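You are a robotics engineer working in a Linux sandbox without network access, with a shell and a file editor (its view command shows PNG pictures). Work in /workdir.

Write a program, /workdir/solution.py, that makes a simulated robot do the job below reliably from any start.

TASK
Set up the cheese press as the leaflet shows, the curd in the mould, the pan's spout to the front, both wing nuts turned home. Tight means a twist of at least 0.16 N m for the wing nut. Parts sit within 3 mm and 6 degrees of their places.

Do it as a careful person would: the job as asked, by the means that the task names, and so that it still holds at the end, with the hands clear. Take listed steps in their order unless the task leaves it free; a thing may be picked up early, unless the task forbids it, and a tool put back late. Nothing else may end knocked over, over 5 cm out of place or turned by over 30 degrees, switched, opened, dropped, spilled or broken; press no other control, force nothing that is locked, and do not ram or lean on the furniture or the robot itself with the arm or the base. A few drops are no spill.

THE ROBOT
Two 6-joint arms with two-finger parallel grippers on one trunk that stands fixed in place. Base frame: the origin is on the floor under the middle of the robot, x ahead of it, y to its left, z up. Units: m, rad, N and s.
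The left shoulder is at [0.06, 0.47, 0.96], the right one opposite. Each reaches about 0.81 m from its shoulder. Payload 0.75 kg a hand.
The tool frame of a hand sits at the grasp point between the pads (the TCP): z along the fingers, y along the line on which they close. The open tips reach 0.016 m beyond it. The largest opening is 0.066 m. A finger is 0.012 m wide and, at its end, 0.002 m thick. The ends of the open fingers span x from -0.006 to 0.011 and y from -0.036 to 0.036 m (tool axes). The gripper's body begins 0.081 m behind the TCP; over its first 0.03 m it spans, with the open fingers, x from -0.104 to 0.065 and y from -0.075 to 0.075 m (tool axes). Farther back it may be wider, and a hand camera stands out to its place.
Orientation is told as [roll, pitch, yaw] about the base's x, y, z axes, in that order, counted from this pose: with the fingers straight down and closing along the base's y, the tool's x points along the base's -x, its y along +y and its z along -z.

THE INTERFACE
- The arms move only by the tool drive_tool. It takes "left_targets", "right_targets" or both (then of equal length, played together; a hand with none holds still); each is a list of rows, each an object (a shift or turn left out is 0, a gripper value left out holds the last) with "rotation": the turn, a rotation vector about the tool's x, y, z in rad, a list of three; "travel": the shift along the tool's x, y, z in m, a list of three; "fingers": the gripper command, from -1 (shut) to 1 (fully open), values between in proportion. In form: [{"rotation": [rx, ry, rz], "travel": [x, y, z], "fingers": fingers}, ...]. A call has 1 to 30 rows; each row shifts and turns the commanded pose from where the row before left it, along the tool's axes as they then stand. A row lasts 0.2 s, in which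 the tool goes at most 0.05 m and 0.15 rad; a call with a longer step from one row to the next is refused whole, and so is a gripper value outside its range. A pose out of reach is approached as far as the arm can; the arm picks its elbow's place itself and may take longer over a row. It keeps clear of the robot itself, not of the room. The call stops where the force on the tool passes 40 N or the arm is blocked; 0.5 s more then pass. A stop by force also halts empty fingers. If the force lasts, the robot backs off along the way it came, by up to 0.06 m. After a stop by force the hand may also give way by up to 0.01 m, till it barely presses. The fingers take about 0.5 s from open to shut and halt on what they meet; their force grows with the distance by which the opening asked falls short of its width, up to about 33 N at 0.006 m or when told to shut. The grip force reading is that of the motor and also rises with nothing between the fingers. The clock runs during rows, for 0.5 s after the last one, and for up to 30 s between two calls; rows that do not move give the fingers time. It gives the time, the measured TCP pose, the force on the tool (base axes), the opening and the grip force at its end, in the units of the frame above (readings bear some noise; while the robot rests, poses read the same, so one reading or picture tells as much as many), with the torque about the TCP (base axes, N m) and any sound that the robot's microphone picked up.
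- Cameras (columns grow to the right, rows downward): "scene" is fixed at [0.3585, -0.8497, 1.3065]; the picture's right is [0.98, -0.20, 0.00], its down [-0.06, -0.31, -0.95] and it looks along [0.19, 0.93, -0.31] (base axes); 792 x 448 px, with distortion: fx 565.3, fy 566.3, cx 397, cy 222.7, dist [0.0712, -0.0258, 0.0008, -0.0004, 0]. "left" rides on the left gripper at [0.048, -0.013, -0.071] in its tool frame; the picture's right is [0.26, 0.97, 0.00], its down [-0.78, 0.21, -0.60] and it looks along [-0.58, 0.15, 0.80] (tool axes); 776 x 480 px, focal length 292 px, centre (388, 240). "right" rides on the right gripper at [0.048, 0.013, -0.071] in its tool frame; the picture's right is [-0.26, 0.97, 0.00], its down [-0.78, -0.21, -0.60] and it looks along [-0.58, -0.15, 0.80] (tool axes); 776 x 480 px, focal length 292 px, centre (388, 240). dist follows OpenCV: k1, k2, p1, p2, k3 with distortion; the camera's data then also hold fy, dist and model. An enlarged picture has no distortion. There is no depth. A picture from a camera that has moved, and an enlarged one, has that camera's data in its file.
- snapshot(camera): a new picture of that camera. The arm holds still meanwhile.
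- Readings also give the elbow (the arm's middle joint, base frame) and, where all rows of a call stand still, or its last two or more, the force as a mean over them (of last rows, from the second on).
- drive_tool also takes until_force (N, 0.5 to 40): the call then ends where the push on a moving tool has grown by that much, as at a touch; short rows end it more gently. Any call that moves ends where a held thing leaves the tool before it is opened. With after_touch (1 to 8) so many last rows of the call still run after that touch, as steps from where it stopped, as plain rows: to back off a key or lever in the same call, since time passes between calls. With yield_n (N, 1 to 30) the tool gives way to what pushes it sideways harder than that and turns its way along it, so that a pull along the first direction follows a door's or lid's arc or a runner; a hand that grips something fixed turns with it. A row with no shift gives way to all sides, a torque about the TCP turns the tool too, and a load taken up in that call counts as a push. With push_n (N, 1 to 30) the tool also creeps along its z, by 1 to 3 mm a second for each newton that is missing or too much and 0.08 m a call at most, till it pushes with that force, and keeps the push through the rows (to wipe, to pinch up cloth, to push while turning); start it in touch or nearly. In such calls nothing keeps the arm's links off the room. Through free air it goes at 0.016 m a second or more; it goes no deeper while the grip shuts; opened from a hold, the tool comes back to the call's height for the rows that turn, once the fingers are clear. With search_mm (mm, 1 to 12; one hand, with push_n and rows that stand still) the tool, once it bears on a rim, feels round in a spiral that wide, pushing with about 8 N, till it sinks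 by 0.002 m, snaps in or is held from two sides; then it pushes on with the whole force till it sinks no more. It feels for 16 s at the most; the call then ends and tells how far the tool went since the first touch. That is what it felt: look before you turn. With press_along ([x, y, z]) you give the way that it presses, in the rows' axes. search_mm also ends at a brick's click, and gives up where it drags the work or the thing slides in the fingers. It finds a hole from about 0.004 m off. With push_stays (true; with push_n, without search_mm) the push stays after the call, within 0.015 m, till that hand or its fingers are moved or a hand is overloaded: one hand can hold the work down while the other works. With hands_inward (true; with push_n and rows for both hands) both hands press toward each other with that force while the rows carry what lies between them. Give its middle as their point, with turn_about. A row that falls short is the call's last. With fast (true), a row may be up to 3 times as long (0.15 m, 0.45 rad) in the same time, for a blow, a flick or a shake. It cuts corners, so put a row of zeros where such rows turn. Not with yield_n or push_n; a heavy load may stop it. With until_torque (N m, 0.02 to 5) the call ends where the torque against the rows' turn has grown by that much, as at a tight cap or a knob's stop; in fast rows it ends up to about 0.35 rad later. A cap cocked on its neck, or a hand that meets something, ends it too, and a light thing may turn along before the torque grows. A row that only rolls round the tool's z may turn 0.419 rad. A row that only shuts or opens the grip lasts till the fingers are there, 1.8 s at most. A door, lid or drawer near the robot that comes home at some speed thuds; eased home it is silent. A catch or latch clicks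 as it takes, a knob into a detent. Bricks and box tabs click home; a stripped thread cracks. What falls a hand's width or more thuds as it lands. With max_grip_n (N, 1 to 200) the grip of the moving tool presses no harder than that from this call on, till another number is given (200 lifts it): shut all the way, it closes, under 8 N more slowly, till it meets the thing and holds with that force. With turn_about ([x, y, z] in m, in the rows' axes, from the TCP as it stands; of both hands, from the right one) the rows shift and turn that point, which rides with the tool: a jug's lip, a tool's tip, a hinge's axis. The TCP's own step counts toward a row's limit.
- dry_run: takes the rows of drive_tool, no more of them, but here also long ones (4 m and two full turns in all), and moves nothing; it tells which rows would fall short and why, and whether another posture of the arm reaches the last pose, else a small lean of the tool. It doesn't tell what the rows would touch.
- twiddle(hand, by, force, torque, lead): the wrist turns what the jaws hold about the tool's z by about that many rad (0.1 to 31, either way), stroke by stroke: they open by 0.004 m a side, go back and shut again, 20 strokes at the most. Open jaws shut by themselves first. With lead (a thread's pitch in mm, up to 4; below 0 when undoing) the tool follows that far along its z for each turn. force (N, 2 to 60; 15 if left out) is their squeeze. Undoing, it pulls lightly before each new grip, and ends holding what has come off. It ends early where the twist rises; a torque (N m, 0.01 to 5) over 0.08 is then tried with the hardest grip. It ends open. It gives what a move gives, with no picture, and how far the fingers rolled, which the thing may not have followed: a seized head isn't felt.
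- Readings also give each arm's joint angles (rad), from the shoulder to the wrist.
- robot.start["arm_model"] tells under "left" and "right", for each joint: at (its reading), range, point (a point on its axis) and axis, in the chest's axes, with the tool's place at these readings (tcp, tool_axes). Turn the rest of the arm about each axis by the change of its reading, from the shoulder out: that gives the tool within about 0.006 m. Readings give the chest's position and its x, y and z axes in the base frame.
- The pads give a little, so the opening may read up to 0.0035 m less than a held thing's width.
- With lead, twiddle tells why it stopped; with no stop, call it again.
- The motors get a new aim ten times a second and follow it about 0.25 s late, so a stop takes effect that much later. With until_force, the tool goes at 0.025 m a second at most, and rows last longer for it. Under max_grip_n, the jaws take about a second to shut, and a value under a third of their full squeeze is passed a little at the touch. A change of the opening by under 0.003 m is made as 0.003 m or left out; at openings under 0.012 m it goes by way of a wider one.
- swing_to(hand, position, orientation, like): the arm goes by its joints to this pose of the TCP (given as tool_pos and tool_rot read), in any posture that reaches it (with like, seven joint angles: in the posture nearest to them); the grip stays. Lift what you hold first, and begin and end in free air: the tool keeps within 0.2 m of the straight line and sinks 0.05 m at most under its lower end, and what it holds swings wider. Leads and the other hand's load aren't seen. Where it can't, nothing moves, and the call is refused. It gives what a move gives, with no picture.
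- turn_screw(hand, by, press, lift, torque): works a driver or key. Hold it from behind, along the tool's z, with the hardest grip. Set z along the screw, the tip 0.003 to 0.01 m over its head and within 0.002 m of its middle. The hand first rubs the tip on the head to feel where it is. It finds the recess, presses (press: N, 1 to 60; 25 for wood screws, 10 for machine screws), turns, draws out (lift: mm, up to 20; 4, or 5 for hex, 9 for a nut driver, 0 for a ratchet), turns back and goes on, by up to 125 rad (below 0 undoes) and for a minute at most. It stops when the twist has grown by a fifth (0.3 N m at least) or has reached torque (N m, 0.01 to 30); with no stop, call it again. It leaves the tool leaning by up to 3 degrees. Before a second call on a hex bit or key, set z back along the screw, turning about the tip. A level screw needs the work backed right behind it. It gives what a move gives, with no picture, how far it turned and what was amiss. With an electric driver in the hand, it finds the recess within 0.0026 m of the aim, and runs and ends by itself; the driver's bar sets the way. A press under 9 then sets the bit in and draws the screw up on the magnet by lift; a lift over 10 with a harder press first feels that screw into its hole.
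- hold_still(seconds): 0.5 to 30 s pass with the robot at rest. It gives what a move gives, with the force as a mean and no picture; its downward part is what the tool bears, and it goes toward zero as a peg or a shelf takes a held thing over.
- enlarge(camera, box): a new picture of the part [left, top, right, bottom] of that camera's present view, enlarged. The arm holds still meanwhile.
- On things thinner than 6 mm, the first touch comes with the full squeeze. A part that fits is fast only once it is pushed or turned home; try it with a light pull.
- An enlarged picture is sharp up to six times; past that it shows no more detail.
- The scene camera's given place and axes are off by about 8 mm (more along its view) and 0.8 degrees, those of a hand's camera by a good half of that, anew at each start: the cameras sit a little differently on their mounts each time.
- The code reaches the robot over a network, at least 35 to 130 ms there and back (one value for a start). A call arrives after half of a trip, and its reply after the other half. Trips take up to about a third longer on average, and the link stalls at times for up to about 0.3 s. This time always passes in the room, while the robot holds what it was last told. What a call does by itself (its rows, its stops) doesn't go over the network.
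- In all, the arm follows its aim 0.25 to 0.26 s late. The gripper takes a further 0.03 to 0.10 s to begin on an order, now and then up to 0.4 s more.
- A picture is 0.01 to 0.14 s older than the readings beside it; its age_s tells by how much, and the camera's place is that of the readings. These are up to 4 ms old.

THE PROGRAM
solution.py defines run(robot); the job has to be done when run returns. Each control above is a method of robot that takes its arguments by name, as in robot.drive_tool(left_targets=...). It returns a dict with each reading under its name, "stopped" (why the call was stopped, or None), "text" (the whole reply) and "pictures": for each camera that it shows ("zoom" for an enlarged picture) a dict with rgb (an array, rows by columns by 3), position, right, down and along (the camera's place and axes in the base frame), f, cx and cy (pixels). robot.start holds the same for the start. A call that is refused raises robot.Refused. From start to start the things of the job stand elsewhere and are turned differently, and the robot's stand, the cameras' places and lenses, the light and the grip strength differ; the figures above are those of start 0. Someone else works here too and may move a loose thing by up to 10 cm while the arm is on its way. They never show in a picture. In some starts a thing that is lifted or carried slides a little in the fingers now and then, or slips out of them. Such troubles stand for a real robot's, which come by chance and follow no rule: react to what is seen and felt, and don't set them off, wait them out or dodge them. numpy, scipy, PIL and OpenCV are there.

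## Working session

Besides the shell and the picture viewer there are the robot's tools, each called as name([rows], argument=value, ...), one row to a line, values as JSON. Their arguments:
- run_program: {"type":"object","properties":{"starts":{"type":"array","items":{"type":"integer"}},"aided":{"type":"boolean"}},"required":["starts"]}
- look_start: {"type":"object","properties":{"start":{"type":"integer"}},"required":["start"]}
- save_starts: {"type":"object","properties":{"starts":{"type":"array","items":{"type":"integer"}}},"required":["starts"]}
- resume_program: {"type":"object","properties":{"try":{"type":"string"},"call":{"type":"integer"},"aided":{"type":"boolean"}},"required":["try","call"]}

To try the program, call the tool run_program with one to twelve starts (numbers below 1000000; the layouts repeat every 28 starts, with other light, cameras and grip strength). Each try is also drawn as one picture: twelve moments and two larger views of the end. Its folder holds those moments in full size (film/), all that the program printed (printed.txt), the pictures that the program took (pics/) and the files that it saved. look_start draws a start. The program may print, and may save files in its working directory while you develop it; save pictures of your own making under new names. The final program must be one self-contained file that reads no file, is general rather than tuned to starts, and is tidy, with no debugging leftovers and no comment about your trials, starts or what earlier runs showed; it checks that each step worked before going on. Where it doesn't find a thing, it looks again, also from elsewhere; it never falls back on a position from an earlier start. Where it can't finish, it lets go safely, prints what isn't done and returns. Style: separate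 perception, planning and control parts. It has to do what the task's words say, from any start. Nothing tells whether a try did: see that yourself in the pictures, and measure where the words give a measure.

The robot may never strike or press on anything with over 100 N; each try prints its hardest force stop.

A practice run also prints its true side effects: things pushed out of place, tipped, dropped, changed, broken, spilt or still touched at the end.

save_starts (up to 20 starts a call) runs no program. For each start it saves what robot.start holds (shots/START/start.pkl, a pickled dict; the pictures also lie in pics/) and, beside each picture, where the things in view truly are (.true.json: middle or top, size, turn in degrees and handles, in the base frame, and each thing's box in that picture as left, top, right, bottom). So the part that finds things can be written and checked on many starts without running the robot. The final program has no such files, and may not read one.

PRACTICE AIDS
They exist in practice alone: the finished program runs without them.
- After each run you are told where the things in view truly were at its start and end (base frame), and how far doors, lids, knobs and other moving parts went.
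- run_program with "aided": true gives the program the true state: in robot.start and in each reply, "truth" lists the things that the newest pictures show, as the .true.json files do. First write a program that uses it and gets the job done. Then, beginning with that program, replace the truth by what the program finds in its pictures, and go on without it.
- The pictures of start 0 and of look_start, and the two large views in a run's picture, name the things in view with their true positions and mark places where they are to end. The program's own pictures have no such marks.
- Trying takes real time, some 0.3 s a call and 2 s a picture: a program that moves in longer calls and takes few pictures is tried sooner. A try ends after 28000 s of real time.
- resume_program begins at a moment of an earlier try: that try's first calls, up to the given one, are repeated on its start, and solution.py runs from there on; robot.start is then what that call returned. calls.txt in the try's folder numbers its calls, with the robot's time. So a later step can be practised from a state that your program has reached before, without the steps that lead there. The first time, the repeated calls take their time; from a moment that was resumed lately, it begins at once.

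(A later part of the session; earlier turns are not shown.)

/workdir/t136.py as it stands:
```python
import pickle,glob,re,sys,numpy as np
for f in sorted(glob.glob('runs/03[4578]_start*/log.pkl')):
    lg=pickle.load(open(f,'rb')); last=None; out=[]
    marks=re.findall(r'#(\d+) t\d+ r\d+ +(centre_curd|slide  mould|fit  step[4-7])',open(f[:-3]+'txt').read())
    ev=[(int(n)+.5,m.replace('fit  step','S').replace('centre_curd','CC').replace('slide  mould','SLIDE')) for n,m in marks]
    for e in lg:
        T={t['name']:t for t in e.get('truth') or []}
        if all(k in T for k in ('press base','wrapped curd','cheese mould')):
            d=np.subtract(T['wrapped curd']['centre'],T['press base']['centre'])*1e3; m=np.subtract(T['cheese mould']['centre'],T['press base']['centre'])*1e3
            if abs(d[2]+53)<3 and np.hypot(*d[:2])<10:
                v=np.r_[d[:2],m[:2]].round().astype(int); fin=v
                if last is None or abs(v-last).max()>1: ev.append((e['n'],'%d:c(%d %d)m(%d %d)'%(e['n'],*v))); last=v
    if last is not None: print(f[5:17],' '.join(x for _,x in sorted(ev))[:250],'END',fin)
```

```bash
cd /workdir && sed -n 1,370p src/n_skills.py
```

```text
# ---- Skills -----------------------------------------------------------------------------

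class Lost(Trouble):
    """A thing is not where it was thought to be."""

    def __init__(self, thing):
        super().__init__(f"the {thing.kind.name} was lost from sight")
        self.thing = thing


class Worker:
    """Both arms and what they know."""

    LOOKOUTS = np.array([[0.29, 0.34, 0.75, 0.74, 1.63, 1.43], [0.7, -0.11, 1.35, 0.41, 1.23, 2.07],
                         [-0.31, 0.15, 1.0, 0.23, 1.41, 2.77], [-0.34, -0.53, 1.69, 0.67, 1.55, 1.22],
                         [0.75, -0.15, 1.2, 0, 1.95, 0], [1.14, -0.03, 1.29, -0.7, 1.4, -2.69],
                         [0.77, 0.13, 1.08, -0.45, 1.31, -2.56], [0.22, 0.3, 0.82, -0.93, 1.91, -2.85]])

    def __init__(self, robot):
        self.arms = [Arm(robot, "right"), Arm(robot, "left")]
        self.world, self.lost = None, []

    # Getting about

    def other(self, arm):
        return self.arms[1 - self.arms.index(arm)]

    def room(self, arm=None):
        """What is in the way of an arm: the other arm and all things but its own load."""
        others = [self.other(arm)] if arm else [holder for holder in self.arms if holder.load]
        return Room(self.world, self.arms, [arm.load.thing] if arm and arm.load else [],
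                    [body for other in others for body in other.bodies])

    def go(self, arm, goal):
        if np.isnan(goal).any():
            raise Trouble(f"the {arm.side} arm does not reach there")
        if abs(arm.q - goal).max() > 0.03:
            arm.go(plan_path(self.room(arm), arm, goal))

    def park(self, arm):
        self.go(arm, PARKED * arm.mirror)

    def travel(self, arm, goal, opening=None):
        """Clears the other arm away and goes to a posture, with the fingers as narrow as may be."""
        if not self.other(arm).load:
            self.park(self.other(arm))
        if opening and opening < arm.opening - 3 * MM:
            if self.room(arm).crowding(arm, arm.q, travel_probe(opening)) > 1:
                self.park(arm)
            arm.open_to(opening)
        self.go(arm, goal)
        if opening and opening > arm.opening + 3 * MM:
            arm.open_to(opening)

    def look_at(self, points, direction, distance):
        arm, posture = plan_view(self.room(), self.arms, points, direction, distance)
        self.travel(arm, posture, FULL_OPENING)
        return arm.close_up(points)

    # Finding things

    def look_round(self):
        """Pictures of the whole workplace from high above it."""
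        shots = []
        for arm in self.arms:
            for posture in self.LOOKOUTS * arm.mirror:
                if self.world and self.world.backdrop is not None:
                    self.travel(arm, posture, FULL_OPENING)
                else:
                    arm.go([posture])
                shots.append(arm.snapshot())
            arm.go([PARKED * arm.mirror])
        return shots

    def look_over(self, point):
        """Pictures of the surroundings of a point from three sides."""
        ring = [*point[:2], self.world.height + 0.04] + 0.1 * turn(Z, circle(8))[:, :3, 0]
        return [self.look_at(ring, np.array(direction), 0.24) for direction in ([-0.6, 0, 1], [0, -0.5, 1], [0, 0.5, 1])]

    def find(self, world, kind, survey, *bounds):
        """A thing of a kind that a world lacks, or None; a doubtful find gets a close look."""
        for thing, support in search(world, survey, kind, *bounds):
            if support < SURE and world.backdrop is not None:
                with contextlib.suppress(NoWay):
                    shots = [self.look_at(thing.corners, np.array([-0.4, side, 1]), 0.14) for side in (-0.4, 0.4)]
                    thing.pose, support = fit_pose(shots, *thing.body, doubt(5, 2, 5, 10), narrowing(8), others=world.bodies())
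            if support > SEEN + 0.05:
                return Thing(kind, levelled(thing.pose) if kind in (BASE, BOARD) else thing.pose)
        return None

    def add(self, kind, survey):
        """Adds one more thing to the world; if need be it looks round again."""
        world = self.world
        thing = self.find(world, kind, survey) or self.find(world, kind, Survey(self.look_round(), world.height))
        if not thing:
            raise Trouble(f"no {kind.name} to be seen")
        world.things.append(thing)

    def get_to_know(self):
        """Calibrates the arms and finds all things."""
        for arm in self.arms:
            arm.swing(np.r_[arm.q[0], arm.q[1] - 0.3, arm.q[2:4], 1.9, arm.q[5]])
        shots = self.look_round()
        for arm in self.arms:
            calibrate_camera(arm, [shot for shot in shots if shot.arm is arm])
        height = calibrate_joints(self.arms, shots)
        self.world, survey = World(height), Survey(shots, height)
        for kind in (BOARD, BOARD, BASE):
            self.add(kind, survey)
        self.world.chart_fixtures(survey)
        self.world.chart_counter(survey)
        for kind in (GRID, FOLLOWER, PAN, CURD, BAR, MOULD, NUT, NUT, PUSHER, WASHER, WASHER, SPRING, SPRING):
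            self.add(kind, survey)
        self.world.chart_counter(survey)

    def find_again(self, thing):
        """Looks for a loose thing near its last place, then everywhere; for the tall press only from high above."""
        world = self.world
        if thing.kind is BASE:
            if search_press(world, Survey(self.look_round(), world.height)):
                return
        else:
            for near in (thing.centre, None):
                shots = self.look_round() if near is None else self.look_over(near)
                found = self.find(world.without(thing), thing.kind, Survey(shots, world.height), near, ALL_FLOORS)
                if found:
                    thing.pose = found.pose
                    return
        raise Trouble(f"the {thing.kind.name} is nowhere to be seen")

    def find_front(self):
        """Turns the base's frame so that its lettered side is toward -y."""
        base, scores = self.world.base, {}
        for side in sorted((-1, 1), key=lambda side: side * base.pose[0, 1]):
            face = carry(base.pose, [(x, side * 0.081, 0.014) for x in np.linspace(-0.1, 0.1, 9)])
            with contextlib.suppress(NoWay):
                shot = self.look_at(np.r_[face, face + 0.03 * Z], side * base.pose[:3, 1] + 0.8 * Z, 0.2)
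                if not measure_press(self.world, [shot], doubt(4, 1, 0, 2), 8):
                    raise Lost(base)
                scores[side] = lettering(shot, base, side)
                if not 2.5 < scores[side] < 8:
                    break
        if not scores:
            raise NoWay("no place to look at the base from")
        side = max(scores, key=scores.get)
        if (side > 0) == (scores[side] > 2.5):
            base.pose = base.pose @ turn(Z, math.pi)

    # Taking and putting down

    def sight(self, arm, thing, spread, reach, earlier=()):
        """Measures a thing before the hand; a seated part goes with the whole press."""
        shots = [*earlier, arm.close_up(thing.corners, 1.6)]
        if thing in self.world.stack:
            if not measure_press(self.world, shots, doubt(1.5, 0.7, 0, 0.8), min(reach, 5)):
                raise Lost(self.world.base)
        elif not measure_thing(self.world, shots, thing, spread, reach, SURE if thing.kind is WASHER else SEEN):
            raise Lost(thing)

    def side_view(self, arm, thing, tool, opening):
        """A picture of a thing from beside a tool pose, if the hand gets there."""
        posture = plan_side_step(self.room(arm), arm, tool, opening)
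        if posture is not None:
            with contextlib.suppress(NoWay):
                self.travel(arm, posture, opening)
                return [arm.close_up(thing.corners, 1.6)]
        return []

    def grasp(self, thing, visit):
        """Grips a thing, unless it lies so differently that the plan has to be made anew.

        Finger tips that graze the ground stick to it, so they are lined up a little higher. If they
        then catch on what the thing lies on, they go up a little.
        """
        arm, grip, planned = visit.arm, visit.grip, thing.corners
        squared = HOME if visit.spot.giver else invert(thing.pose) @ visit.spot.pose

        def tool(back=0.0):
            return thing.pose @ squared @ grip.tool @ shift(-back * Z)

        earlier = self.side_view(arm, thing, tool(APPROACH), grip.opening) if thing.kind is SPRING else []
        self.travel(arm, arm.posture(tool(APPROACH)), grip.opening)
        self.sight(arm, thing, doubt(4, 1.5, 4, 8), 10, earlier)
        if norm(thing.corners - planned, axis=1).max() > 0.012:
            return False
        arm.glide(tool(0.018))
        self.sight(arm, thing, doubt(1, 0.7, 2, 3), 3)
        grazing = Room(self.world, [], [thing]).distance(carry(tool(), hand_probe(grip.opening).points)).min() < 2 * MM
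        arm.settle(shift(grazing * 2.5 * MM * Z) @ tool(), 1.2 * MM)
        for lift in np.arange(3 * grazing) * 1.5 * MM:
            if arm.is_shut:
                arm.open_to(grip.opening)
            arm.glide(shift(lift * Z) @ tool())
            arm.shut(GENTLE_GRIP, rest=5)
            if arm.opening < grip.width + 5 * MM:
                break
        if thing.kind is CURD:
            arm.shut(GENTLE_GRIP, rest=5)
        elif not arm.is_shut or arm.grips(grip.width):
            arm.shut()
        if not arm.grips(grip.width):
            self.world.missed_grips.append(tool())
            self.let_go(arm, grip.opening)
            raise Lost(thing)
        turned, unturned = [shift(-carry(held, place_of(grip.tool))[1] * Y) @ held
                            for held in invert(arm.tool) @ thing.pose @ np.array([squared, HOME])]
        arm.load = Load(thing, turned, grip.width, *[] if np.allclose(squared, HOME) else [unturned, 1])
        return True

    def take(self, thing, visit):
        arm = visit.arm
        if self.grasp(thing, visit):
            giver = self.other(arm)
            if giver.load:
                self.let_go(giver, giver.load.width + FINGER_PLAY)
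                self.park(giver)
            arm.glide(shift(visit.spot.rise * Z) @ arm.tool)
            self.check_load(arm)

    def check_load(self, arm, shot=None):
        """Measures how the held thing sits in the fingers; a spring can only be felt."""
        load, thing = arm.load, arm.load.thing
        thing.pose = arm.tool @ load.pose
        if not arm.grips(load.width):
            raise Lost(thing)
        around = [part.body for part in self.world.stack if part is not thing]
        if thing.kind is not SPRING and not measure_load((shot or arm.close_up(thing.corners)).behind(*around), load):
            raise Lost(thing)
        thing.pose = arm.tool @ load.pose

    def let_go(self, arm, opening):
        arm.open_to(opening)
        arm.glide(arm.tool @ shift(-APPROACH * Z))

    def put_down(self, visit):
        arm, load = visit.arm, visit.arm.load
        thing, pose = load.thing, visit.spot.pose @ visit.grip.tool @ load.pose
        self.travel(arm, arm.posture(shift(visit.spot.rise * Z) @ pose @ invert(load.pose)))
        if thing not in self.lost:
            self.check_load(arm)
        arm.settle(shift(6 * MM * Z) @ pose @ invert(load.pose), 1.5 * MM)
        arm.glide(shift(-0.5 * MM * Z) @ pose @ invert(load.pose), 0.03)
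        thing.pose = pose
        self.let_go(arm, visit.grip.opening)
        self.sight(arm, thing, doubt(3, 1, 4, 6), 8)

    def hand_over(self, giving, taking):
        giver, load = giving.arm, giving.arm.load
        giver.load = Load(load.thing, invert(giving.grip.tool), load.width)
        self.travel(giver, giver.posture(giving.spot.pose @ giving.grip.tool))
        self.check_load(giver)
        self.take(load.thing, taking)

    def bring(self, thing, goals, rise=0.03):
        """Takes a thing, by way of other places if need be; returns the visit that puts it at a goal."""
        for _ in range(12):
            sunk = 0.5 * MM - Room(self.world, [], [thing]).distance(thing.corners).min()
            thing.pose = shift(np.clip(sunk, 0, 3 * MM) * Z) @ thing.pose
            try:
                visits = plan_transfer(self.world, self.arms, thing, goals, rise)
            except NoWay:
                for arm in self.arms:
                    if arm.load:
                        self.shed(arm)
                visits = plan_transfer(self.world, self.arms, thing, goals, rise, cramped=True)
            if not visits[0].arm.load:
                self.take(thing, visits[0])
            elif visits[0].spot in goals:
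                return visits[0]
            elif visits[0].spot.giver:
                self.hand_over(*visits[:2])
            else:
                self.put_down(visits[0])
                rise = 0.03
        raise Trouble(f"the {thing.kind.name} could not be taken")

    def set_aside(self, thing, keep_out=()):
        spots = stagings(self.world, thing, keep_out)
        self.put_down(self.bring(thing, [Spot(spot.pose, cost=spot.cost, final=True) for spot in spots[:300]]))

    def shed(self, arm):
        """Lays down a thing that is held too crookedly for any plan, and lets it tip into a pose of its own."""
        thing, held = arm.load.thing, shift(-place_of(arm.load.pose)) @ arm.load.pose
        spots = stagings(self.world, thing, rests=[*leaning(0, np.arange(-30, 61, 30) * DEG) @ held])
        goals = [Spot(shift(2 * MM * Z) @ spot.pose, cost=spot.cost, final=True) for spot in spots[:400]]
        self.put_down(plan_transfer(self.world, self.arms, thing, goals)[0])
        raise Lost(thing)

    # Moving the base

    def drag(self, pull):
        arm, world = pull.arm, self.world
        self.travel(arm, arm.posture(world.base.pose @ pull.grip @ shift(-APPROACH * Z)), ROD_OPENING)
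        if not measure_press(world, [arm.snapshot()], doubt(4, 1, 0, 2), 8):
            raise Lost(world.base)
        arm.settle(world.base.pose @ pull.grip, 1.5 * MM)
        arm.shut()
        start = arm.tool
        arm.glide(shift(pull.travel + DRAG_LAG * unit(pull.travel)) @ start, 0.04)
        arm.relax()
        world.move_press(dragged(world.base.pose, pull.rod, (place_of(arm.tool) - place_of(start))[None] * [1, 1, 0])[0, -1])
        self.let_go(arm, ROD_OPENING)
        if not measure_press(world, [arm.snapshot()], doubt(4, 1, 0, 5), 14):
            raise Lost(world.base)

    def place_base(self):
        """Clears the way and slides the base to where the arms can work on it."""
        world = self.world
        for _ in range(3):
            goal = plan_workplace(world, self.arms)
            if misplacement(world.base.pose, goal) < 0.012:
                return
            way = swept_by_base(world.base.pose, goal)
            for thing in world.things:
                if thing.kind not in (BASE, BOARD) and min(Placed(*body).distance(thing.corners).min() for body in way) < 0:
                    self.set_aside(thing, way)
            for _ in range(12):
                if misplacement(world.base.pose, goal) < 0.012:
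                    return
                pull = plan_pull(world, self.arms, goal)
                if not pull:
                    break
                self.drag(pull)

    # Seating a part

    def look_into_press(self, *parts):
        """Measures the press and some of its parts from above."""
        world = self.world
        top = (parts or world.stack[-1:])[0].corners * [1, 1, 0] + max(other.corners[:, 2].max() for other in world.press[1:]) * Z
        shot = self.look_at(np.r_[top, carry(world.base.pose, PLINTH.corners * [0.7, 0.7, 0] + 0.028 * Z)], Z, 0.24)
        if not measure_press(world, [shot], doubt(2, 0.7, 0, 1), 8):
            raise Lost(world.base)
        for part in parts:
            measure_thing(world, [shot], part, doubt(2.5, 0, 0, 0), 7, FAINT)
        return shot

    def slide(self, part, move, overshoot=0 * Z):
        """Tries to move a seated part on its seat with one grip."""
        base = self.world.base
        goal = invert(base.pose) @ move @ part.pose
        with contextlib.suppress(NoWay, Lost):
            visit, *others = plan_transfer(self.world, self.arms, part, [Spot(base.pose @ goal, 0, final=True)], 0)
            if len(others) == 1 and self.grasp(part, visit):
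                arm, part.pose = visit.arm, base.pose @ goal
                arm.glide(shift(overshoot) @ part.pose @ invert(arm.load.pose), 0.02)
                arm.settle(part.pose @ invert(arm.load.pose))
                self.let_go(arm, visit.grip.opening)

    def align(self, step):
        """Sees to it that a seated part is in the middle of the press, with its spout or tab as on the leaflet."""
        world, part = self.world, self.world.seated[step]
        for _ in range(4):
            shot = self.look_into_press(part, *world.press[3:4])
            if not measure_thing(world, [shot], part, doubt(1, 0, 0, 3), 4, FAINT):
                break
            if part.kind is PAN:
                part.pose = best_heading([shot], *part.body, circle(240), world.hiding([shot], [part]))
            seat = world.base.pose @ step.seat
            off = difference(seat, part.pose) * [1, 1, 0, 0, 0, part.kind.period > 0]
            if norm(off[:2]) < 2 * MM and abs(off[5]) < 3.5 * DEG:
                return
            if abs(off[5]) > 30 * DEG:
                break
            self.slide(part, seat @ invert(seat @ nudge(off)))
        del world.seated[step]
        raise Trouble(f"the {step.kind.name} does not sit right")
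```

```bash
cd /workdir && python3 t136.py; cat src/h_press.py
```

```text
034_start12/ 328:c(0 0)m(1 -1) CC S4 S5 S6 S7 END [ 1  0  2 -1]
034_start13/ 179:c(-3 3)m(-1 1) CC SLIDE 193:c(0 1)m(3 -3) 194:c(-1 1)m(1 0) SLIDE 208:c(0 1)m(3 -2) 209:c(-1 2)m(0 1) SLIDE 224:c(0 1)m(3 -2) 225:c(-1 1)m(1 0) S4 S5 S6 S6 354:c(4 -4)m(4 -1) 362:c(6 -5)m(5 -1) S6 S6 S6 END [ 5 -5  5 -1]
034_start14/ 302:c(-2 1)m(0 1) CC S4 S5 S6 S6 S6 S6 END [-2  1 -1  2]
034_start16/ 246:c(-4 3)m(-1 1) CC SLIDE 258:c(0 1)m(4 -2) 259:c(0 1)m(2 -1) SLIDE 274:c(0 0)m(4 -2) 275:c(0 0)m(2 0) S4 S5 S6 S7 END [0 1 1 0]
034_start17/ 251:c(3 4)m(1 0) CC SLIDE 265:c(0 1)m(-2 -2) 266:c(1 2)m(-1 1) S4 S5 S6 S7 591:c(0 1)m(0 -1) END [ 0  1 -1 -2]
034_start18/ 212:c(-3 1)m(-1 -1) CC SLIDE 226:c(-1 0)m(3 -3) 227:c(-1 0)m(1 -1) SLIDE 240:c(-1 0)m(1 -3) SLIDE 258:c(0 -1)m(3 -3) 259:c(0 -1)m(1 -2) S4 S5 S6 S7 546:c(-2 -1)m(-1 -1) 878:c(-1 -1)m(0 -3) END [-1 -1  0 -3]
034_start19/ 286:c(0 1)m(0 0) CC S4 S5 S6 S7 END [0 1 1 0]
034_start20/ 206:c(-3 2)m(-1 1) CC SLIDE 219:c(0 0)m(3 -2) 220:c(0 0)m(1 0) S4 S5 S6 S7 S7 698:c(0 0)m(1 -2) END [ 0  0  1 -2]
034_start21/ 191:c(1 0)m(0 0) CC S4 S5 S6 S7 676:c(0 -1)m(0 -2) END [ 0 -1  0 -2]
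035_start28/ 172:c(-3 1)m(-1 0) CC SLIDE 188:c(-1 -1)m(2 -3) 189:c(-1 0)m(0 -1) S4 S5 S6 S7 786:c(-2 1)m(1 1) END [-2  1  1  0]
035_start30/ 227:c(-1 0)m(0 0) CC S4 S5 S6 S7 861:c(-1 -1)m(0 -2) END [-1  0  0 -1]
035_start33/ 208:c(-2 1)m(-1 1) CC S4 S5 S6 S7 END [-1  1 -1  2]
035_start35/ 236:c(1 1)m(-1 0) CC S4 S5 S6 S7 END [ 1  2 -1  1]
035_start37/ 197:c(-3 3)m(-1 3) CC SLIDE 210:c(0 0)m(3 -1) 211:c(-1 1)m(1 0) SLIDE 227:c(0 0)m(4 0) 228:c(0 0)m(2 1) S4 S5 S6 S7 END [0 0 2 0]
035_start41/ 182:c(-5 2)m(-2 0) CC SLIDE 194:c(0 0)m(3 -2) 195:c(-1 1)m(0 0) SLIDE 209:c(0 0)m(3 -2) 210:c(-1 1)m(0 0) SLIDE 225:c(0 0)m(3 -3) 226:c(-1 0)m(1 -1) S4 S5 S6 S7 789:c(-1 1)m(0 1) 972:c(0 1)m(2 1) END [-1  1  1  0]
035_start52/ 198:c(-7 1)m(-3 2) CC SLIDE 212:c(-2 1)m(1 2) 213:c(-3 1)m(-1 -1) 214:c(-3 1)m(1 0) SLIDE 230:c(-2 1)m(2 2) 232:c(-2 1)m(0 1) SLIDE CC SLIDE 286:c(-2 1)m(2 1) SLIDE 302:c(-1 0)m(2 -1) 303:c(-2 1)m(0 1) SLIDE 320:c(-2 1)m(1 3) 322:c(-2 1)m(-1 1) S4 S5 END [-3  1  0  0]
037_start29/ 227:c(-3 6)m(-2 2) CC SLIDE 243:c(0 1)m(2 -3) 244:c(0 2)m(0 0) SLIDE 258:c(0 1)m(2 -3) 259:c(0 1)m(1 0) S4 S5 S6 S7 END [1 1 2 0]
037_start31/ 399:c(-5 -2)m(-2 0) CC SLIDE 412:c(-3 -1)m(-1 1) 413:c(-2 0)m(1 3) 414:c(-2 0)m(1 1) 416:c(-3 0)m(-1 0) SLIDE 432:c(-2 0)m(1 3) 433:c(-2 0)m(0 1) S4 S5 S6 S7 735:c(-2 0)m(0 3) END [-2  0  0  2]
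037_start32/ 236:c(0 0)m(-1 1) CC S4 S5 S6 S7 END [-1  0 -2  1]
037_start34/ 356:c(-1 2)m(-1 1) CC SLIDE 369:c(-1 1)m(0 -2) 371:c(-1 2)m(-1 0) S4 S5 S6 S7 END [0 1 0 0]
037_start36/ 225:c(-5 1)m(-1 2) CC SLIDE 238:c(-1 0)m(2 0) 239:c(-1 0)m(1 2) 240:c(-2 1)m(-1 2) S4 S5 S6 S6 S6 S7 END [-2  1 -1  2]
037_start38/ 181:c(-3 -1)m(1 1) CC SLIDE 193:c(-1 -1)m(2 -1) SLIDE SLIDE 225:c(-1 -2)m(1 -3) 226:c(-1 -2)m(3 -3) 228:c(-1 -2)m(1 -2) 231:c(-3 -3)m(-1 -3) S4 S5 S6 S6 S7 END [-4 -3 -2 -2]
037_start50/ 187:c(4 1)m(0 0) CC SLIDE 200:c(1 1)m(-2 1) 201:c(2 1)m(-1 -1) SLIDE S4 S5 S6 S7 END [2 1 0 0]
037_start54/ 244:c(1 1)m(0 0) CC S4 S5 S6 S7 END [1 2 1 1]
037_start55/ 232:c(-1 0)m(0 0) CC S4 S5 S5 S6 S7 END [-1  0 -1 -1]
038_start100 182:c(-2 1)m(1 0) CC SLIDE 195:c(0 -1)m(4 -1) 196:c(-1 0)m(1 0) SLIDE 212:c(0 0)m(4 -1) 213:c(-1 1)m(0 0) SLIDE 228:c(0 0)m(4 -1) 229:c(0 0)m(1 0) S4 S5 S6 S7 END [0 0 1 0]
038_start102 211:c(-2 0)m(0 -1) CC SLIDE 224:c(-1 -1)m(3 -3) 225:c(-1 -1)m(1 -1) SLIDE 238:c(-1 -1)m(3 -2) 240:c(-2 0)m(1 0) SLIDE 253:c(-1 -1)m(3 -2) 255:c(-1 0)m(1 0) S4 S4 S5 S6 S7 723:c(-1 -1)m(1 -2) END [-1 -1  1 -2]
038_start103 235:c(0 0)m(0 0) CC S4 S5 S6 S7 638:c(1 -1)m(1 -2) END [ 1 -2  1 -3]
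038_start104 238:c(0 2)m(-1 1) CC S4 S5 S6 S7 620:c(0 0)m(-2 0) 740:c(1 1)m(0 1) END [ 0  1 -1  1]
038_start107 193:c(-3 0)m(-2 0) CC SLIDE 208:c(0 2)m(3 2) 209:c(0 1)m(1 1) S4 S5 S6 S6 S6 S6 S6 END [0 1 0 1]
038_start85/ 270:c(-6 -2)m(-2 0) CC SLIDE 284:c(-2 -1)m(1 0) SLIDE SLIDE 317:c(-1 -2)m(3 -1) S4 339:c(-1 -2)m(1 -1) S5 S6 S7 546:c(-2 -4)m(0 -2) END [-2 -3  0 -1]
038_start95/ 330:c(0 1)m(0 0) CC S4 S5 S6 S7 923:c(1 2)m(1 2) END [0 1 0 1]
038_start96/ 267:c(0 3)m(0 0) CC SLIDE 282:c(-1 1)m(-2 -3) 283:c(1 2)m(1 1) SLIDE 302:c(1 2)m(1 -1) 303:c(0 0)m(0 -3) 304:c(0 1)m(0 -1) S4 S5 S6 S7 END [1 1 1 0]
038_start97/ 173:c(-4 2)m(-1 0) CC SLIDE 186:c(-1 0)m(2 -2) 187:c(-1 0)m(0 0) SLIDE 202:c(-1 0)m(2 -3) 203:c(-1 0)m(0 0) S4 S5 S6 S7 END [-1  1  1  0]
038_start99/ 272:c(5 -2)m(1 0) CC SLIDE 294:c(4 -1)m(1 2) 296:c(3 -1)m(0 0) SLIDE SLIDE 323:c(4 0)m(2 2) S4 S5 S6 S7 647:c(3 0)m(0 1) END [3 0 0 1]


# ---- The press: its steps, the strokes that turn a nut, and a place for it within reach ----

@dataclass(eq=False)
class Step:
    """A part's seat on the base, in millimetres: how high it sits, at what height it meets its guide,
    between what heights over its seat it is let go, and how far it may be set off the guide's middle."""
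    kind: Kind
    guide: Kind
    x: float
    height: float
    entry: float
    drops: tuple
    play: float = 0.0

    @property
    def seat(self):
        return shift(np.array([self.x, 0, self.height]) * MM)

    @property
    def on_rod(self):
        return self.entry * MM > BAR_TOP

    def place(self, world):
        """The seat as it now stands."""
        seat = world.base.pose @ self.seat
        for step, guide in world.seated.items():
            if step.kind is self.guide:
                offset = (place_of(guide.pose) - place_of(seat)) * [1, 1, 0]
                seat = shift(offset * max(0, 1 - self.play * MM / max(norm(offset), 1e-9))) @ seat
        return seat

    def landmarks(self, world):
        """Points of the press that show where the part has to go."""
        if self.on_rod:
            rods = [self.x * MM] if self.x else [-ROD_X, ROD_X]
            return carry(world.base.pose, [(x, 0, ROD_TOP - down) for x in rods for down in (0, 0.01, 0.022)])
        if self.guide is BASE:
            return carry(world.base.pose, [solid.at for solid in (*RODS, *PEGS)])
        ring = along_ring(self.kind.shape.high[0] * 1.15, (self.entry - self.height) * MM * Z, 1)[0]
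        return carry(self.place(world), ring)

    def goals(self, seat):
        """Where the part may be let go. The grid may also wait there, turned wrongly, for another grip."""
        yaws = circle(24)[:12] if self.kind is NUT else circle(24) if self.kind is GRID else [0]
        spots = [(drop, yaw, self.kind is NUT or yaw == 0) for drop in range(self.drops[0], self.drops[1] + 1, 5) for yaw in yaws]
        return [Spot(shift(drop * MM * Z) @ seat @ turn(Z, yaw), (self.entry + 16 - self.height - drop) * MM,
                     drop / 15 + 3 * (not final), final) for drop, yaw, final in spots if final or not drop]


STEPS = [Step(PAN, BASE, 0, 28, 37.5, (0, 0)), Step(GRID, PAN, 0, 31.5, 46, (0, 5), 0.5),
         Step(MOULD, GRID, 0, 36.5, 46, (0, 0), 1), Step(CURD, MOULD, 0, 36.5, 111.5, (38, 48), 1),
         Step(FOLLOWER, MOULD, 0, 91.5, 111.5, (0, 5)), Step(PUSHER, FOLLOWER, 0, 101.5, 119.5, (0, 5)),
         Step(BAR, BASE, 0, 151.5, 235, (0, 30)),
         *[Step(kind, BASE, x, height, 235, (0, drop)) for kind, height, drop in
           ((SPRING, 171.5, 25), (WASHER, 211.5, 10), (NUT, 226, 0)) for x in (-95, 95)]]

BEARINGS = circle(36)
STROKE_LEANS = np.array([-75, -60, -45, -30, 15, 30, 45, 55, 65, 75, 85]) * DEG
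STROKE_OPENING, NUT_HUB, NUT_SPAN = 62 * MM, 18 * MM, 46 * MM
HUB_HEIGHT, WING_HEIGHT, NUT_TRAVEL, PITCH = 10.5 * MM, 18.5 * MM, 9.5 * MM, 1.25 * MM


def stroke_tools(point, bearing, lean):
    """Tool poses with the finger tips at a point of a nut's axis."""
    return shift(point) @ leaning(bearing, lean + 0 * bearing) @ shift(4 * MM * Z - FINGER_TIP)


@dataclass
class Strokes:
    """The arm that turns a nut and its lean; the bearing round which its strokes begin and that at which they end."""
    arm: "Arm"
    lean: float
    middle: float
    last: float

    def grip(self, pose):
        """The point, the bearing and the width at which the nut is gripped next."""
        first = self.middle + wrap(heading(pose) - self.middle, math.pi / 2)
        if abs(wrap(first - heading(pose), math.pi)) < 45 * DEG:
            return place_of(pose) + HUB_HEIGHT * Z, first, NUT_HUB
        return place_of(pose) + WING_HEIGHT * Z, first, NUT_SPAN


def stroke_strains(arm, seats, room=None, span=11):
    """The strain of strokes over a span of bearings, for each lean and each bearing at which they may end."""
    def postures_at(height):
        points = place_of(seats)[..., None, None, :] + height * Z
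        return arm.posture(stroke_tools(points, BEARINGS, STROKE_LEANS[:, None]))

    postures = postures_at(WING_HEIGHT)
    costs = strain(postures)
    if room and np.isfinite(costs).any():
        lowest = postures_at(HUB_HEIGHT - NUT_TRAVEL)[np.isfinite(costs)]
        costs[np.isfinite(costs)] += ramp(room.crowding(arm, lowest, hand_probe(STROKE_OPENING)), 0.4, 0.9)
    window = (np.arange(len(BEARINGS))[:, None] + np.arange(span + 1)) % len(BEARINGS)
    jumps = abs(np.roll(postures, -1, -2) - postures).max(-1)[..., window[:, :-1]].max(-1)
    return np.where(jumps < 0.8, (costs[..., window].max(-1) + costs[..., window].mean(-1)) / 2, np.inf)


def plan_strokes(room, arms, seat, wings=None):
    """Long strokes that run a nut down, or, given the heading of its wings, short ones that begin at their tips."""
    span, middle = (11, 60 * DEG) if wings is None else (3, 25 * DEG)
    costs = np.array([stroke_strains(arm, seat, room, span) for arm in arms])
    if wings is not None:
        costs[..., abs(wrap(wings + math.pi / 2 - BEARINGS - middle, math.pi)) > 5.1 * DEG] = np.inf
    if np.isinf(costs).all():
        raise NoWay("no arm can turn the nut")
    arm, lean, bearing = np.unravel_index(costs.argmin(), costs.shape)
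    return Strokes(arms[arm], STROKE_LEANS[lean], BEARINGS[bearing] + middle, BEARINGS[bearing])


def step_costs(world, arms, step, thing, poses):
    """How hard a step is with the base at each of some poses."""
    model = World(0.0)
    model.things = [Thing(BASE, HOME)] + [Thing(done.kind, done.seat) for done in STEPS[:STEPS.index(step)]]
    room, kind = Room(model, []), step.kind
    goal = max(step.goals(step.seat), key=lambda goal: place_of(goal.pose)[2])
    grips = [grip for grip in grips_for(kind) if grip.tool[2, 2] < -0.45]
    variants = (circle_of(kind) @ np.array([grip.tool for grip in grips])[:, None]).reshape(-1, 4, 4)
    family = np.arange(len(variants)) // len(circle_of(kind))
    chosen = np.random.default_rng(0).permutation(len(variants))[:150 if kind is not GRID else None]
    probe = hand_probe(grips[0].opening)
    chosen = chosen[[(room.distance(carry(goal.pose @ variant, probe.points)) > probe.margins(probe.points)).all()
                     for variant in variants[chosen]]]
    costs = []
    for arm in arms:
        taking = np.array([visit_strain(arm, Spot(thing.pose), thing.pose @ symmetries(kind) @ grip.tool, world.height).min()
                           for grip in grips])
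        taking = np.minimum(taking, LEG_COST * (2 if kind is BAR else 1)) + [grip.cost for grip in grips]
        tools = poses[:, None] @ goal.pose @ variants[chosen]
        costs.append((visit_strain(arm, goal, tools, world.height) + taking[family[chosen]]).min(1))
    return np.min(costs, 0)


def circle_of(kind):
    return turn(Z, circle(12)) if kind is NUT or not kind.period else symmetries(kind)[:round(2 * math.pi / kind.period)]


def base_gap(world, poses, things):
    """How far the plinth stays from the counter's edge, the backdrop and some things."""
    rim = carry(poses, PLINTH_RIM)
    flat = rim.reshape(-1, 3)
    things = [thing for thing in things if norm(thing.centre - place_of(world.base.pose)) < thing.kind.shape.radius + 0.3]
    gaps = [flat[:, 0] - world.front + 0.022, world.room_behind(flat)] + [thing.distance(flat) for thing in things]
    return np.min(gaps, 0).reshape(rim.shape[:-1]).min(-1)


def misplacement(poses, goal):
    """How far poses of the base are from a goal; turns count much, as they are best made while there is room."""
    ends = np.outer([-0.16, 0.16], X)
    return np.sqrt(np.square(carry(poses, ends) - carry(goal, ends)).sum(-1).mean(-1))


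def plan_workplace(world, arms):
    """The pose of the base between the boards at which the steps are easiest, counting the way there."""
    base = world.base
    dx, dy, yaw = combinations(np.arange(-12, 2) * 0.02, np.arange(-5, 6) * 0.02, np.arange(-6, 7) * 15 * DEG)
    poses = shift(place_of(base.pose) + np.stack([dx, dy, 0 * dx], 1)) @ turn(Z, heading(base.pose) + yaw)
    stay = (dx == 0) & (dy == 0) & (yaw == 0)
    poses = poses[stay | (base_gap(world, poses, world.all(BOARD)) > 0.022)]
    way = misplacement(poses, base.pose)
    costs = 2 * (way > 0.005) + 25 * way
    for step in STEPS[-2:]:
        costs += 3 * np.min([stroke_strains(arm, poses @ step.seat).min((1, 2)) for arm in arms], 0).clip(0, 20)
    best = np.argsort(costs)[:300]
    poses, costs = poses[best], costs[best]
    for step in STEPS:
        costs += step_costs(world, arms, step, world.all(step.kind)[-(step.x > 0)], poses).clip(0, 60)
    return poses[costs.argmin()]


def swept_by_base(start, goal):
    """Room that the plinth may need on its way."""
    return [(PLINTH_ROOM, start @ nudge(share * difference(start, goal))) for share in np.linspace(0, 1, 6)]


DRAG_INERTIA = 0.12 ** 2 + ROD_X ** 2
DRAG_LAG, ROD_OPENING = 6 * MM, 36 * MM


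@functools.cache
def rod_grips(rod):
    """Tool poses at the foot of a rod that the hand gets to without touching the base."""
    tools = np.array([grip.tool for z in (55, 70) for grip in pinches(0, 0, z, 7.6, 6, leans=LEANS[abs(LEANS) < 1.4])])
    tools = (shift(rod * X) @ turn(Z, circle(24))[:, None] @ tools).reshape(-1, 4, 4)
    probe, ways = hand_probe(ROD_OPENING), visit_tools(Spot(HOME, 0), tools, 2)[:, :3]
    model = World(0.0)
    model.things = [Thing(BASE, HOME)]
    room = Room(model, [])
    return tools[[(0.7 * room.distance(carry(way, probe.points)) > probe.margins(probe.points)).all() for way in ways]]


def dragged(pose, rod, travels):
    """The poses through which the base slides when it is pulled by a rod."""
    poses = [np.tile(pose, (len(travels), 1, 1))]
    for _ in range(8):
        point, step = carry(poses[-1], rod * X), travels / 8
        spin = np.cross(point - place_of(poses[-1]), step)[:, 2] / DRAG_INERTIA
        poses.append(shift(point + step) @ turn(Z, spin) @ shift(-point) @ poses[-1])
    return np.stack(poses, 1)


@dataclass
class Pull:
    """An arm's grip on a rod, given in the frame of the base, and the way that it pulls."""
    arm: "Arm"
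    rod: float
    grip: np.ndarray
    travel: np.ndarray


def plan_pull(world, arms, goal):
    """The pull that brings the base nearest to a goal; None if none helps."""
    base, spot, probe = world.base, Spot(world.base.pose, 0), hand_probe(ROD_OPENING)
    others, before = [thing for thing in world.things if thing is not base], Room(world, arms)
    bearing, length = combinations(circle(36), [0.012, 0.02, 0.03, 0.045, 0.06, 0.08, 0.1])
    travels, options = turn(Z, bearing)[:, :3, 0] * length[:, None], []
    for rod in (-ROD_X, ROD_X):
        poses = dragged(base.pose, rod, travels)
        gaps = base_gap(world, poses, others)
        safe = (gaps >= np.minimum(gaps[:, :1], 0.006 + 0.1 * length[:, None]) - MM).all(1)
        options += [(left, rod, travel, end) for left, travel, end in
                    zip(misplacement(poses[safe, -1], goal), travels[safe], poses[safe, -1])]
    for left, rod, travel, end in sorted(options, key=lambda option: option[0])[:60]:
        if left > misplacement(base.pose, goal) - 0.003:
            break
        tools = shift([0 * travel, travel])[:, None] @ base.pose @ rod_grips(rod)
        costs = np.array([visit_strain(arm, spot, tools, world.height).max(0) for arm in arms]) + 30 * rod_grips(rod)[:, 2, 3]
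        after = Room(world.with_pose(base, end), arms)
        for rank in np.argsort(costs, None)[:min(15, np.isfinite(costs).sum())]:
            side, index = np.unravel_index(rank, costs.shape)
            first, last = postures = arms[side].posture(visit_tools(spot, tools[:, index], 2)[:, :3])
            if (np.isfinite(strain_along(postures[:, 2])) and before.crowding(arms[side], first, probe).max() < 0.8
                    and after.crowding(arms[side], last, probe).max() < 0.8):
                return Pull(arms[side], rod, rod_grips(rod)[index], travel)
    return None
```

```bash
cd /workdir && cat lg.py; cat mk.py; grep -n "centre_curd" runs/038_start85/log.txt runs/038_start99/log.txt runs/037_start38/log.txt; awk '/centre_curd/{f=1} f{print; n++} n>70{exit}' runs/038_start99/log.txt | cut -c1-220
```

```text
"""lg.py RUN [from [to]] [-a]: compact log"""
import sys,re
a=[x for x in sys.argv[1:] if x[0]!='-']; ALL='-a' in sys.argv; BRIEF='-b' in sys.argv
lo=int(a[1]) if len(a)>1 else 0; hi=int(a[2]) if len(a)>2 else 1e9
prev=None
for l in open('/workdir/runs/%s/log.txt'%a[0]):
    m=re.match(r'#(\d+) t(\d+) r(\d+) +(.*)',l)
    if not m: continue
    n,t,r,x=int(m[1]),m[2],m[3],m[4]
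    if not lo<=n<=hi: continue
    x=re.sub(r'\[ +','[',re.sub(r' +',' ',x)); x=re.sub(r'(\d)\.([ \]])',r'\1\2',x)
    f=re.match(r'fit(\d+) (\S*) (\w+) v(\d+) sup (\S+) d \[(.*?)\] \[(.*?)\]',x)
    if f:
        d=[float(v) for v in f[6].split()]; ro=[float(v) for v in f[7].split()]
        if f[2]==">" and not ALL or BRIEF or not (ALL or float(f[5])<.4 or max(map(abs,d))>2.2 or max(map(abs,ro))>3): continue
        x='f%s %s %s %s %s | %s'%(f[1],f[2][:1],f[3],f[5][1:],' '.join('%.1f'%v for v in d),' '.join('%.0f'%v for v in ro))
        print(' ',x); continue
    if x.startswith(('settle','plan_transfer','shut','plan_pull')) and not ALL: continue
    if x.startswith('checkpoint'): continue
    if x.startswith('!!'):
        if x[-30:]==prev: continue
        prev=x[-30:]
    else: prev=None
    if BRIEF and x.startswith(('take','insert','drag','put_down','lettering')): continue
    print('#%d t%s r%s'%(n,t,r),x[:130])
"""mk.py final | full | exp/x.py s1 s2 ... | exp/x.py RUN:call"""
import sys, glob, pickle, zlib, base64, os, numpy as np, json, py_compile
src=''.join(open(f).read() for f in sorted(glob.glob('/workdir/src/[a-z]_*.py')))
a=sys.argv[1:]
if a[0]!='final':
    states={}
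    if len(a)>1 and ':' in a[1]:
        states=dict(resume=[])
        for x in a[1:]:
            r,c=x.split(':'); lg=pickle.load(open(f'/workdir/runs/{r}/log.pkl','rb')); first=int(open(f'/workdir/runs/{r}/log.txt').readline()[1:].split()[0]); first=first-2 if first>8 else 0
            e=next(e for e in lg if e['n']+first==int(c))
            states['resume'].append((np.r_[e['left_tool_pos'],e['right_tool_pos'],e['time_s']/1000],int(c),pickle.load(open(f'/workdir/runs/{r}/state_{c}.pkl','rb'))))
    else:
        for s in map(int,a[1:]):
            run=('010' if s<6 else '013' if s<17 else '019')+'_start%d'%s
            h,things,fx,bd,fr,sd=pickle.load(open('/workdir/old/w%d.pkl'%s,'rb')); c=pickle.load(open(f'/workdir/runs/{run}/cal.pkl','rb'))[1]
            key=tuple(pickle.load(open(f'/workdir/shots/{s}/start.pkl','rb'))['pictures']['scene']['position'])
            states[key]=dict(cal=[c['right'],c['left']],h=h,things=things,fx=fx,front=fr,side=sd,bd=np.packbits(bd<0),seated=[])
    src+=open('/workdir/src/tap.txt').read()+"STATES = %r\n"%base64.b64encode(zlib.compress(pickle.dumps(states)))
    src+="TRACE_METHODS = 'get_to_know find_again find_front take put_down drag place_base insert fit set_aside turn_home look_round hand_over centre_curd align slide shed withdraw'.split(); MARKS = ('fit', 'place_base', 'turn_home', 'find_front', 'withdraw')\n"
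    src+=open('/workdir/exp/harness.txt').read()
    if a[0]!='full': src+=open(a[0]).read()
open('/workdir/solution.py','w').write(src); py_compile.compile('/workdir/solution.py',doraise=True); print(src.count('\n'),'lines')
runs/038_start85/log.txt:482:#272 t451 r923   centre_curd 
runs/038_start99/log.txt:539:#282 t491 r973   centre_curd 
runs/037_start38/log.txt:401:#183 t298 r705   centre_curd 
#282 t491 r973   centre_curd 
#285 t502 r986    fit444 s press v1 sup 0.36 d [-0.07 -0.05 -0.21] [ 0.   0.  -0.1]
#285 t502 r986    fit445 press base v1 sup 0.71 d [-0.19 -0.15  0.05] [0.  0.  0.1]
#285 t502 r987    fit446 thing mould v1 sup 0.62 d [ 1.18 -0.66 -0.  ] [ 0.  0. -0.]
#285 t502 r987    fit447 thing curd v1 sup 0.35 d [ 0.83 -0.62 -0.  ] [0. 0. 0.]
#285 t502 r987    slide  mould[455.  20. 989.] t0 [-1.  0.  0.] y0 [-0.01  0.   -0.  ]
#285 t502 r987     plan_transfer -> [<right lean 39 az 18 at [455.  20. 952.] c0.2> <right lean 39 az 18 at [453.  20. 952.] c0.2 FINAL>] 0s
#288 t510 r996     fit448 s press v1 sup 0.58 d [-0.16  0.19 -0.3 ] [ 0.  0. -0.]
#288 t510 r996     fit449 press base v1 sup 0.74 d [-0.19 -0.03  0.02] [ 0.  -0.   0.1]
#290 t512 r999     fit450 s press v1 sup 0.56 d [ 0.05  0.04 -0.13] [ 0.   0.  -0.1]
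#290 t512 r1000     fit451 press base v1 sup 0.73 d [-0.21 -0.11 -0.04] [ 0.  -0.   0.2]
#291 t514 r1001     settle 1 [ 0.23 -0.36 -1.26]
#292 t515 r1003     shut -> 3.4 F [-6.3, -7.8, -0.2]
#296 t519 r1011     settle 3 [ 0.1  -0.74  0.23]
#302 t529 r1027    fit452 s press v1 sup 0.45 d [ 0.43 -0.17  0.16] [ 0.  -0.  -0.1]
#302 t529 r1028    fit453 press base v1 sup 0.72 d [0.25 0.03 0.22] [0. 0. 0.]
#302 t529 r1028    fit454 thing mould v1 sup 0.65 d [-0.02 -0.18  0.  ] [0. 0. 0.]
#302 t529 r1029    fit455 thing curd v1 sup 0.35 d [ 1.34 -0.67 -0.  ] [0. 0. 0.]
#302 t529 r1029    slide  mould[453.  19. 989.] t0 [0. 0. 0.] y0 [-0.01  0.   -0.  ]
#302 t529 r1029     plan_transfer -> [<right lean 39 az 18 at [453.  19. 951.] c0.1> <right lean 39 az 18 at [454.  20. 951.] c0.1 FINAL>] 0s
#305 t537 r1038     fit456 s press v1 sup 0.56 d [-0.39  0.38  0.11] [ 0.   0.  -0.1]
#305 t537 r1038     fit457 press base v1 sup 0.74 d [-0.07  0.   -0.12] [0. 0. 0.]
#307 t538 r1042     fit458 s press v1 sup 0.55 d [-0.07 -0.23  0.04] [0. 0. 0.]
#307 t538 r1042     fit459 press base v1 sup 0.72 d [-0.13 -0.09 -0.02] [ 0.  -0.   0.1]
#308 t540 r1043     settle 1 [ 0.15  0.41 -0.96]
#309 t541 r1045     shut -> 3.4 F [-4.2, -8.9, -0.6]
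#311 t544 r1050     settle 1 [0.01 0.31 0.45]
#316 t553 r1065    fit460 s press v1 sup 0.39 d [0.68 0.46 0.5 ] [-0.   0.  -0.3]
#316 t553 r1065    fit461 press base v1 sup 0.72 d [-0.05 -0.42 -0.25] [0.  0.  0.3]
#316 t553 r1065    fit462 thing mould v1 sup 0.64 d [ 0.15  0.15 -0.  ] [-0.  0. -0.]
#316 t553 r1065    fit463 thing curd v1 sup 0.38 d [ 0.4  -1.37 -0.  ] [ 0. -0.  0.]
#316 t553 r1065    slide  mould[454.  20. 989.] t0 [-0. -1.  0.] y0 [-0.  0. -0.]
#316 t553 r1066     plan_transfer -> [<right lean 39 az 18 at [454.  20. 952.] c0.2> <right lean 39 az 18 at [454.  20. 952.] c0.1 FINAL>] 0s
#319 t560 r1074     fit464 s press v1 sup 0.58 d [-0.4   0.08 -0.31] [ 0.  0. -0.]
#319 t560 r1074     fit465 press base v1 sup 0.74 d [-0.15  0.04  0.01] [ 0. -0. -0.]
#321 t562 r1077     fit466 s press v1 sup 0.55 d [0.21 0.08 0.12] [ 0.  0. -0.]
#321 t562 r1077     fit467 press base v1 sup 0.73 d [-0.25 -0.07  0.01] [ 0.  -0.   0.1]
#322 t564 r1079     settle 1 [ 1.01 -0.29 -0.72]
#323 t565 r1081     shut -> 3.4 F [-3.5, -3.8, 0.0]
#326 t569 r1086     settle 2 [ 0.12  0.34 -0.47]
#328 t572 r1089  checkpoint 328 fit  step4:follower
#328 t572 r1089  fit  step4:follower
#328 t572 r1089   plan_transfer -> [<left lean 41 az 60 at [393. 571. 921.] c0.1> <left lean 50 az 3 at [ 453.   20. 1006.] c0.4 FINAL>] 0s
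#328 t572 r1089   take  follower[394. 574. 935.] t9 <left lean 41 az 60 at [393. 571. 921.] c0.1>
#332 t582 r1100    fit468 thing follower v1 sup 0.71 d [-0.84 -0.65 -1.9 ] [-0.1 -0.6  0.1]
#334 t583 r1103    fit469 thing follower v1 sup 0.69 d [-0.16 -0.22  0.19] [ 0.  0. -0.]
#335 t585 r1105    settle 1 [-0.4  -0.72 -1.29]
#336 t586 r1106    shut -> 16.5 F [0.7, -1.1, 3.6]
#338 t588 r1110    fit470 load follower v1 sup 0.67 d [-1.34  0.19  0.45] [-0.1 -0.2  0.2]
#338 t588 r1110   plan_transfer -> [<left lean 49 az 3 at [ 453.   20. 1006.] c0.3 FINAL>] 0s
#338 t588 r1110   run left follower off [-59.2 554.4 -56.9]
#340 t592 r1116    fit471 load follower v1 sup 0.60 d [ 0.01  0.   -0.01] [ 0. -0. -0.]
#340 t592 r1116    fit472 load follower v1 sup 0.60 d [ 0.01  0.   -0.  ] [ 0. -0. -0.]
#342 t596 r1123    fit473 load follower v1 sup 0.67 d [0.05 0.   0.07] [ 0.  0. -0.]
#342 t596 r1125    fit474 s press v2 sup 0.44 d [ 0.03 -0.13 -0.53] [ 0.  -0.   0.1]
#342 t596 r1125    fit475 press base v2 sup 0.64 d [-0.   -0.02  0.13] [0. 0. 0.]
#344 t601 r1131    settle 1 [ 0.28 -0.23  0.22]
#345 t601 r1133    fit476 load follower v1 sup 0.63 d [0.05 0.01 0.08] [ 0. -0. -0.]
#345 t601 r1133    fit477 thing mould v2 sup 0.53 d [1.22 1.85 0.09] [-0.  0.  0.]
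#349 t605 r1139    settle 4 [ 0.86  1.04 -0.72]
#350 t605 r1140    fit478 load follower v1 sup 0.62 d [ 0.07 -0.01  0.06] [ 0. -0. -0.]
#350 t605 r1140    fit479 thing mould v2 sup 0.55 d [ 0.22 -0.12 -0.24] [-0.  0. -0.]
#352 t607 r1143    settle 2 [ 0.42  0.45 -0.22]
#353 t607 r1144    fit480 load follower v1 sup 0.63 d [0.07 0.   0.1 ] [ 0. -0. -0.]
#353 t607 r1145    fit481 thing mould v2 sup 0.56 d [-0.06  0.1   0.02] [-0.  0. -0.]
#353 t607 r1145    HOVER [0.5 0.4] TRUE (1 3) z115 t0 y57
#355 t609 r1149    fit482 load follower v1 sup 0.75 d [0.09 0.01 0.12] [ 0.   0.1 -0. ]
#357 t611 r1153    fit483 load follower v1 sup 0.80 d [ 0.07 -0.    0.14] [ 0.   0.2 -0. ]
#359 t614 r1156    check_seat left follower off [0. 0. 0.]
#360 t614 r1158     fit484 on_guide follower v1 sup 0.77 d [0.51 0.06 0.34] [ 0.   0.1 -0. ]
#360 t614 r1158  checkpoint 359 fit  step5:pusher
```

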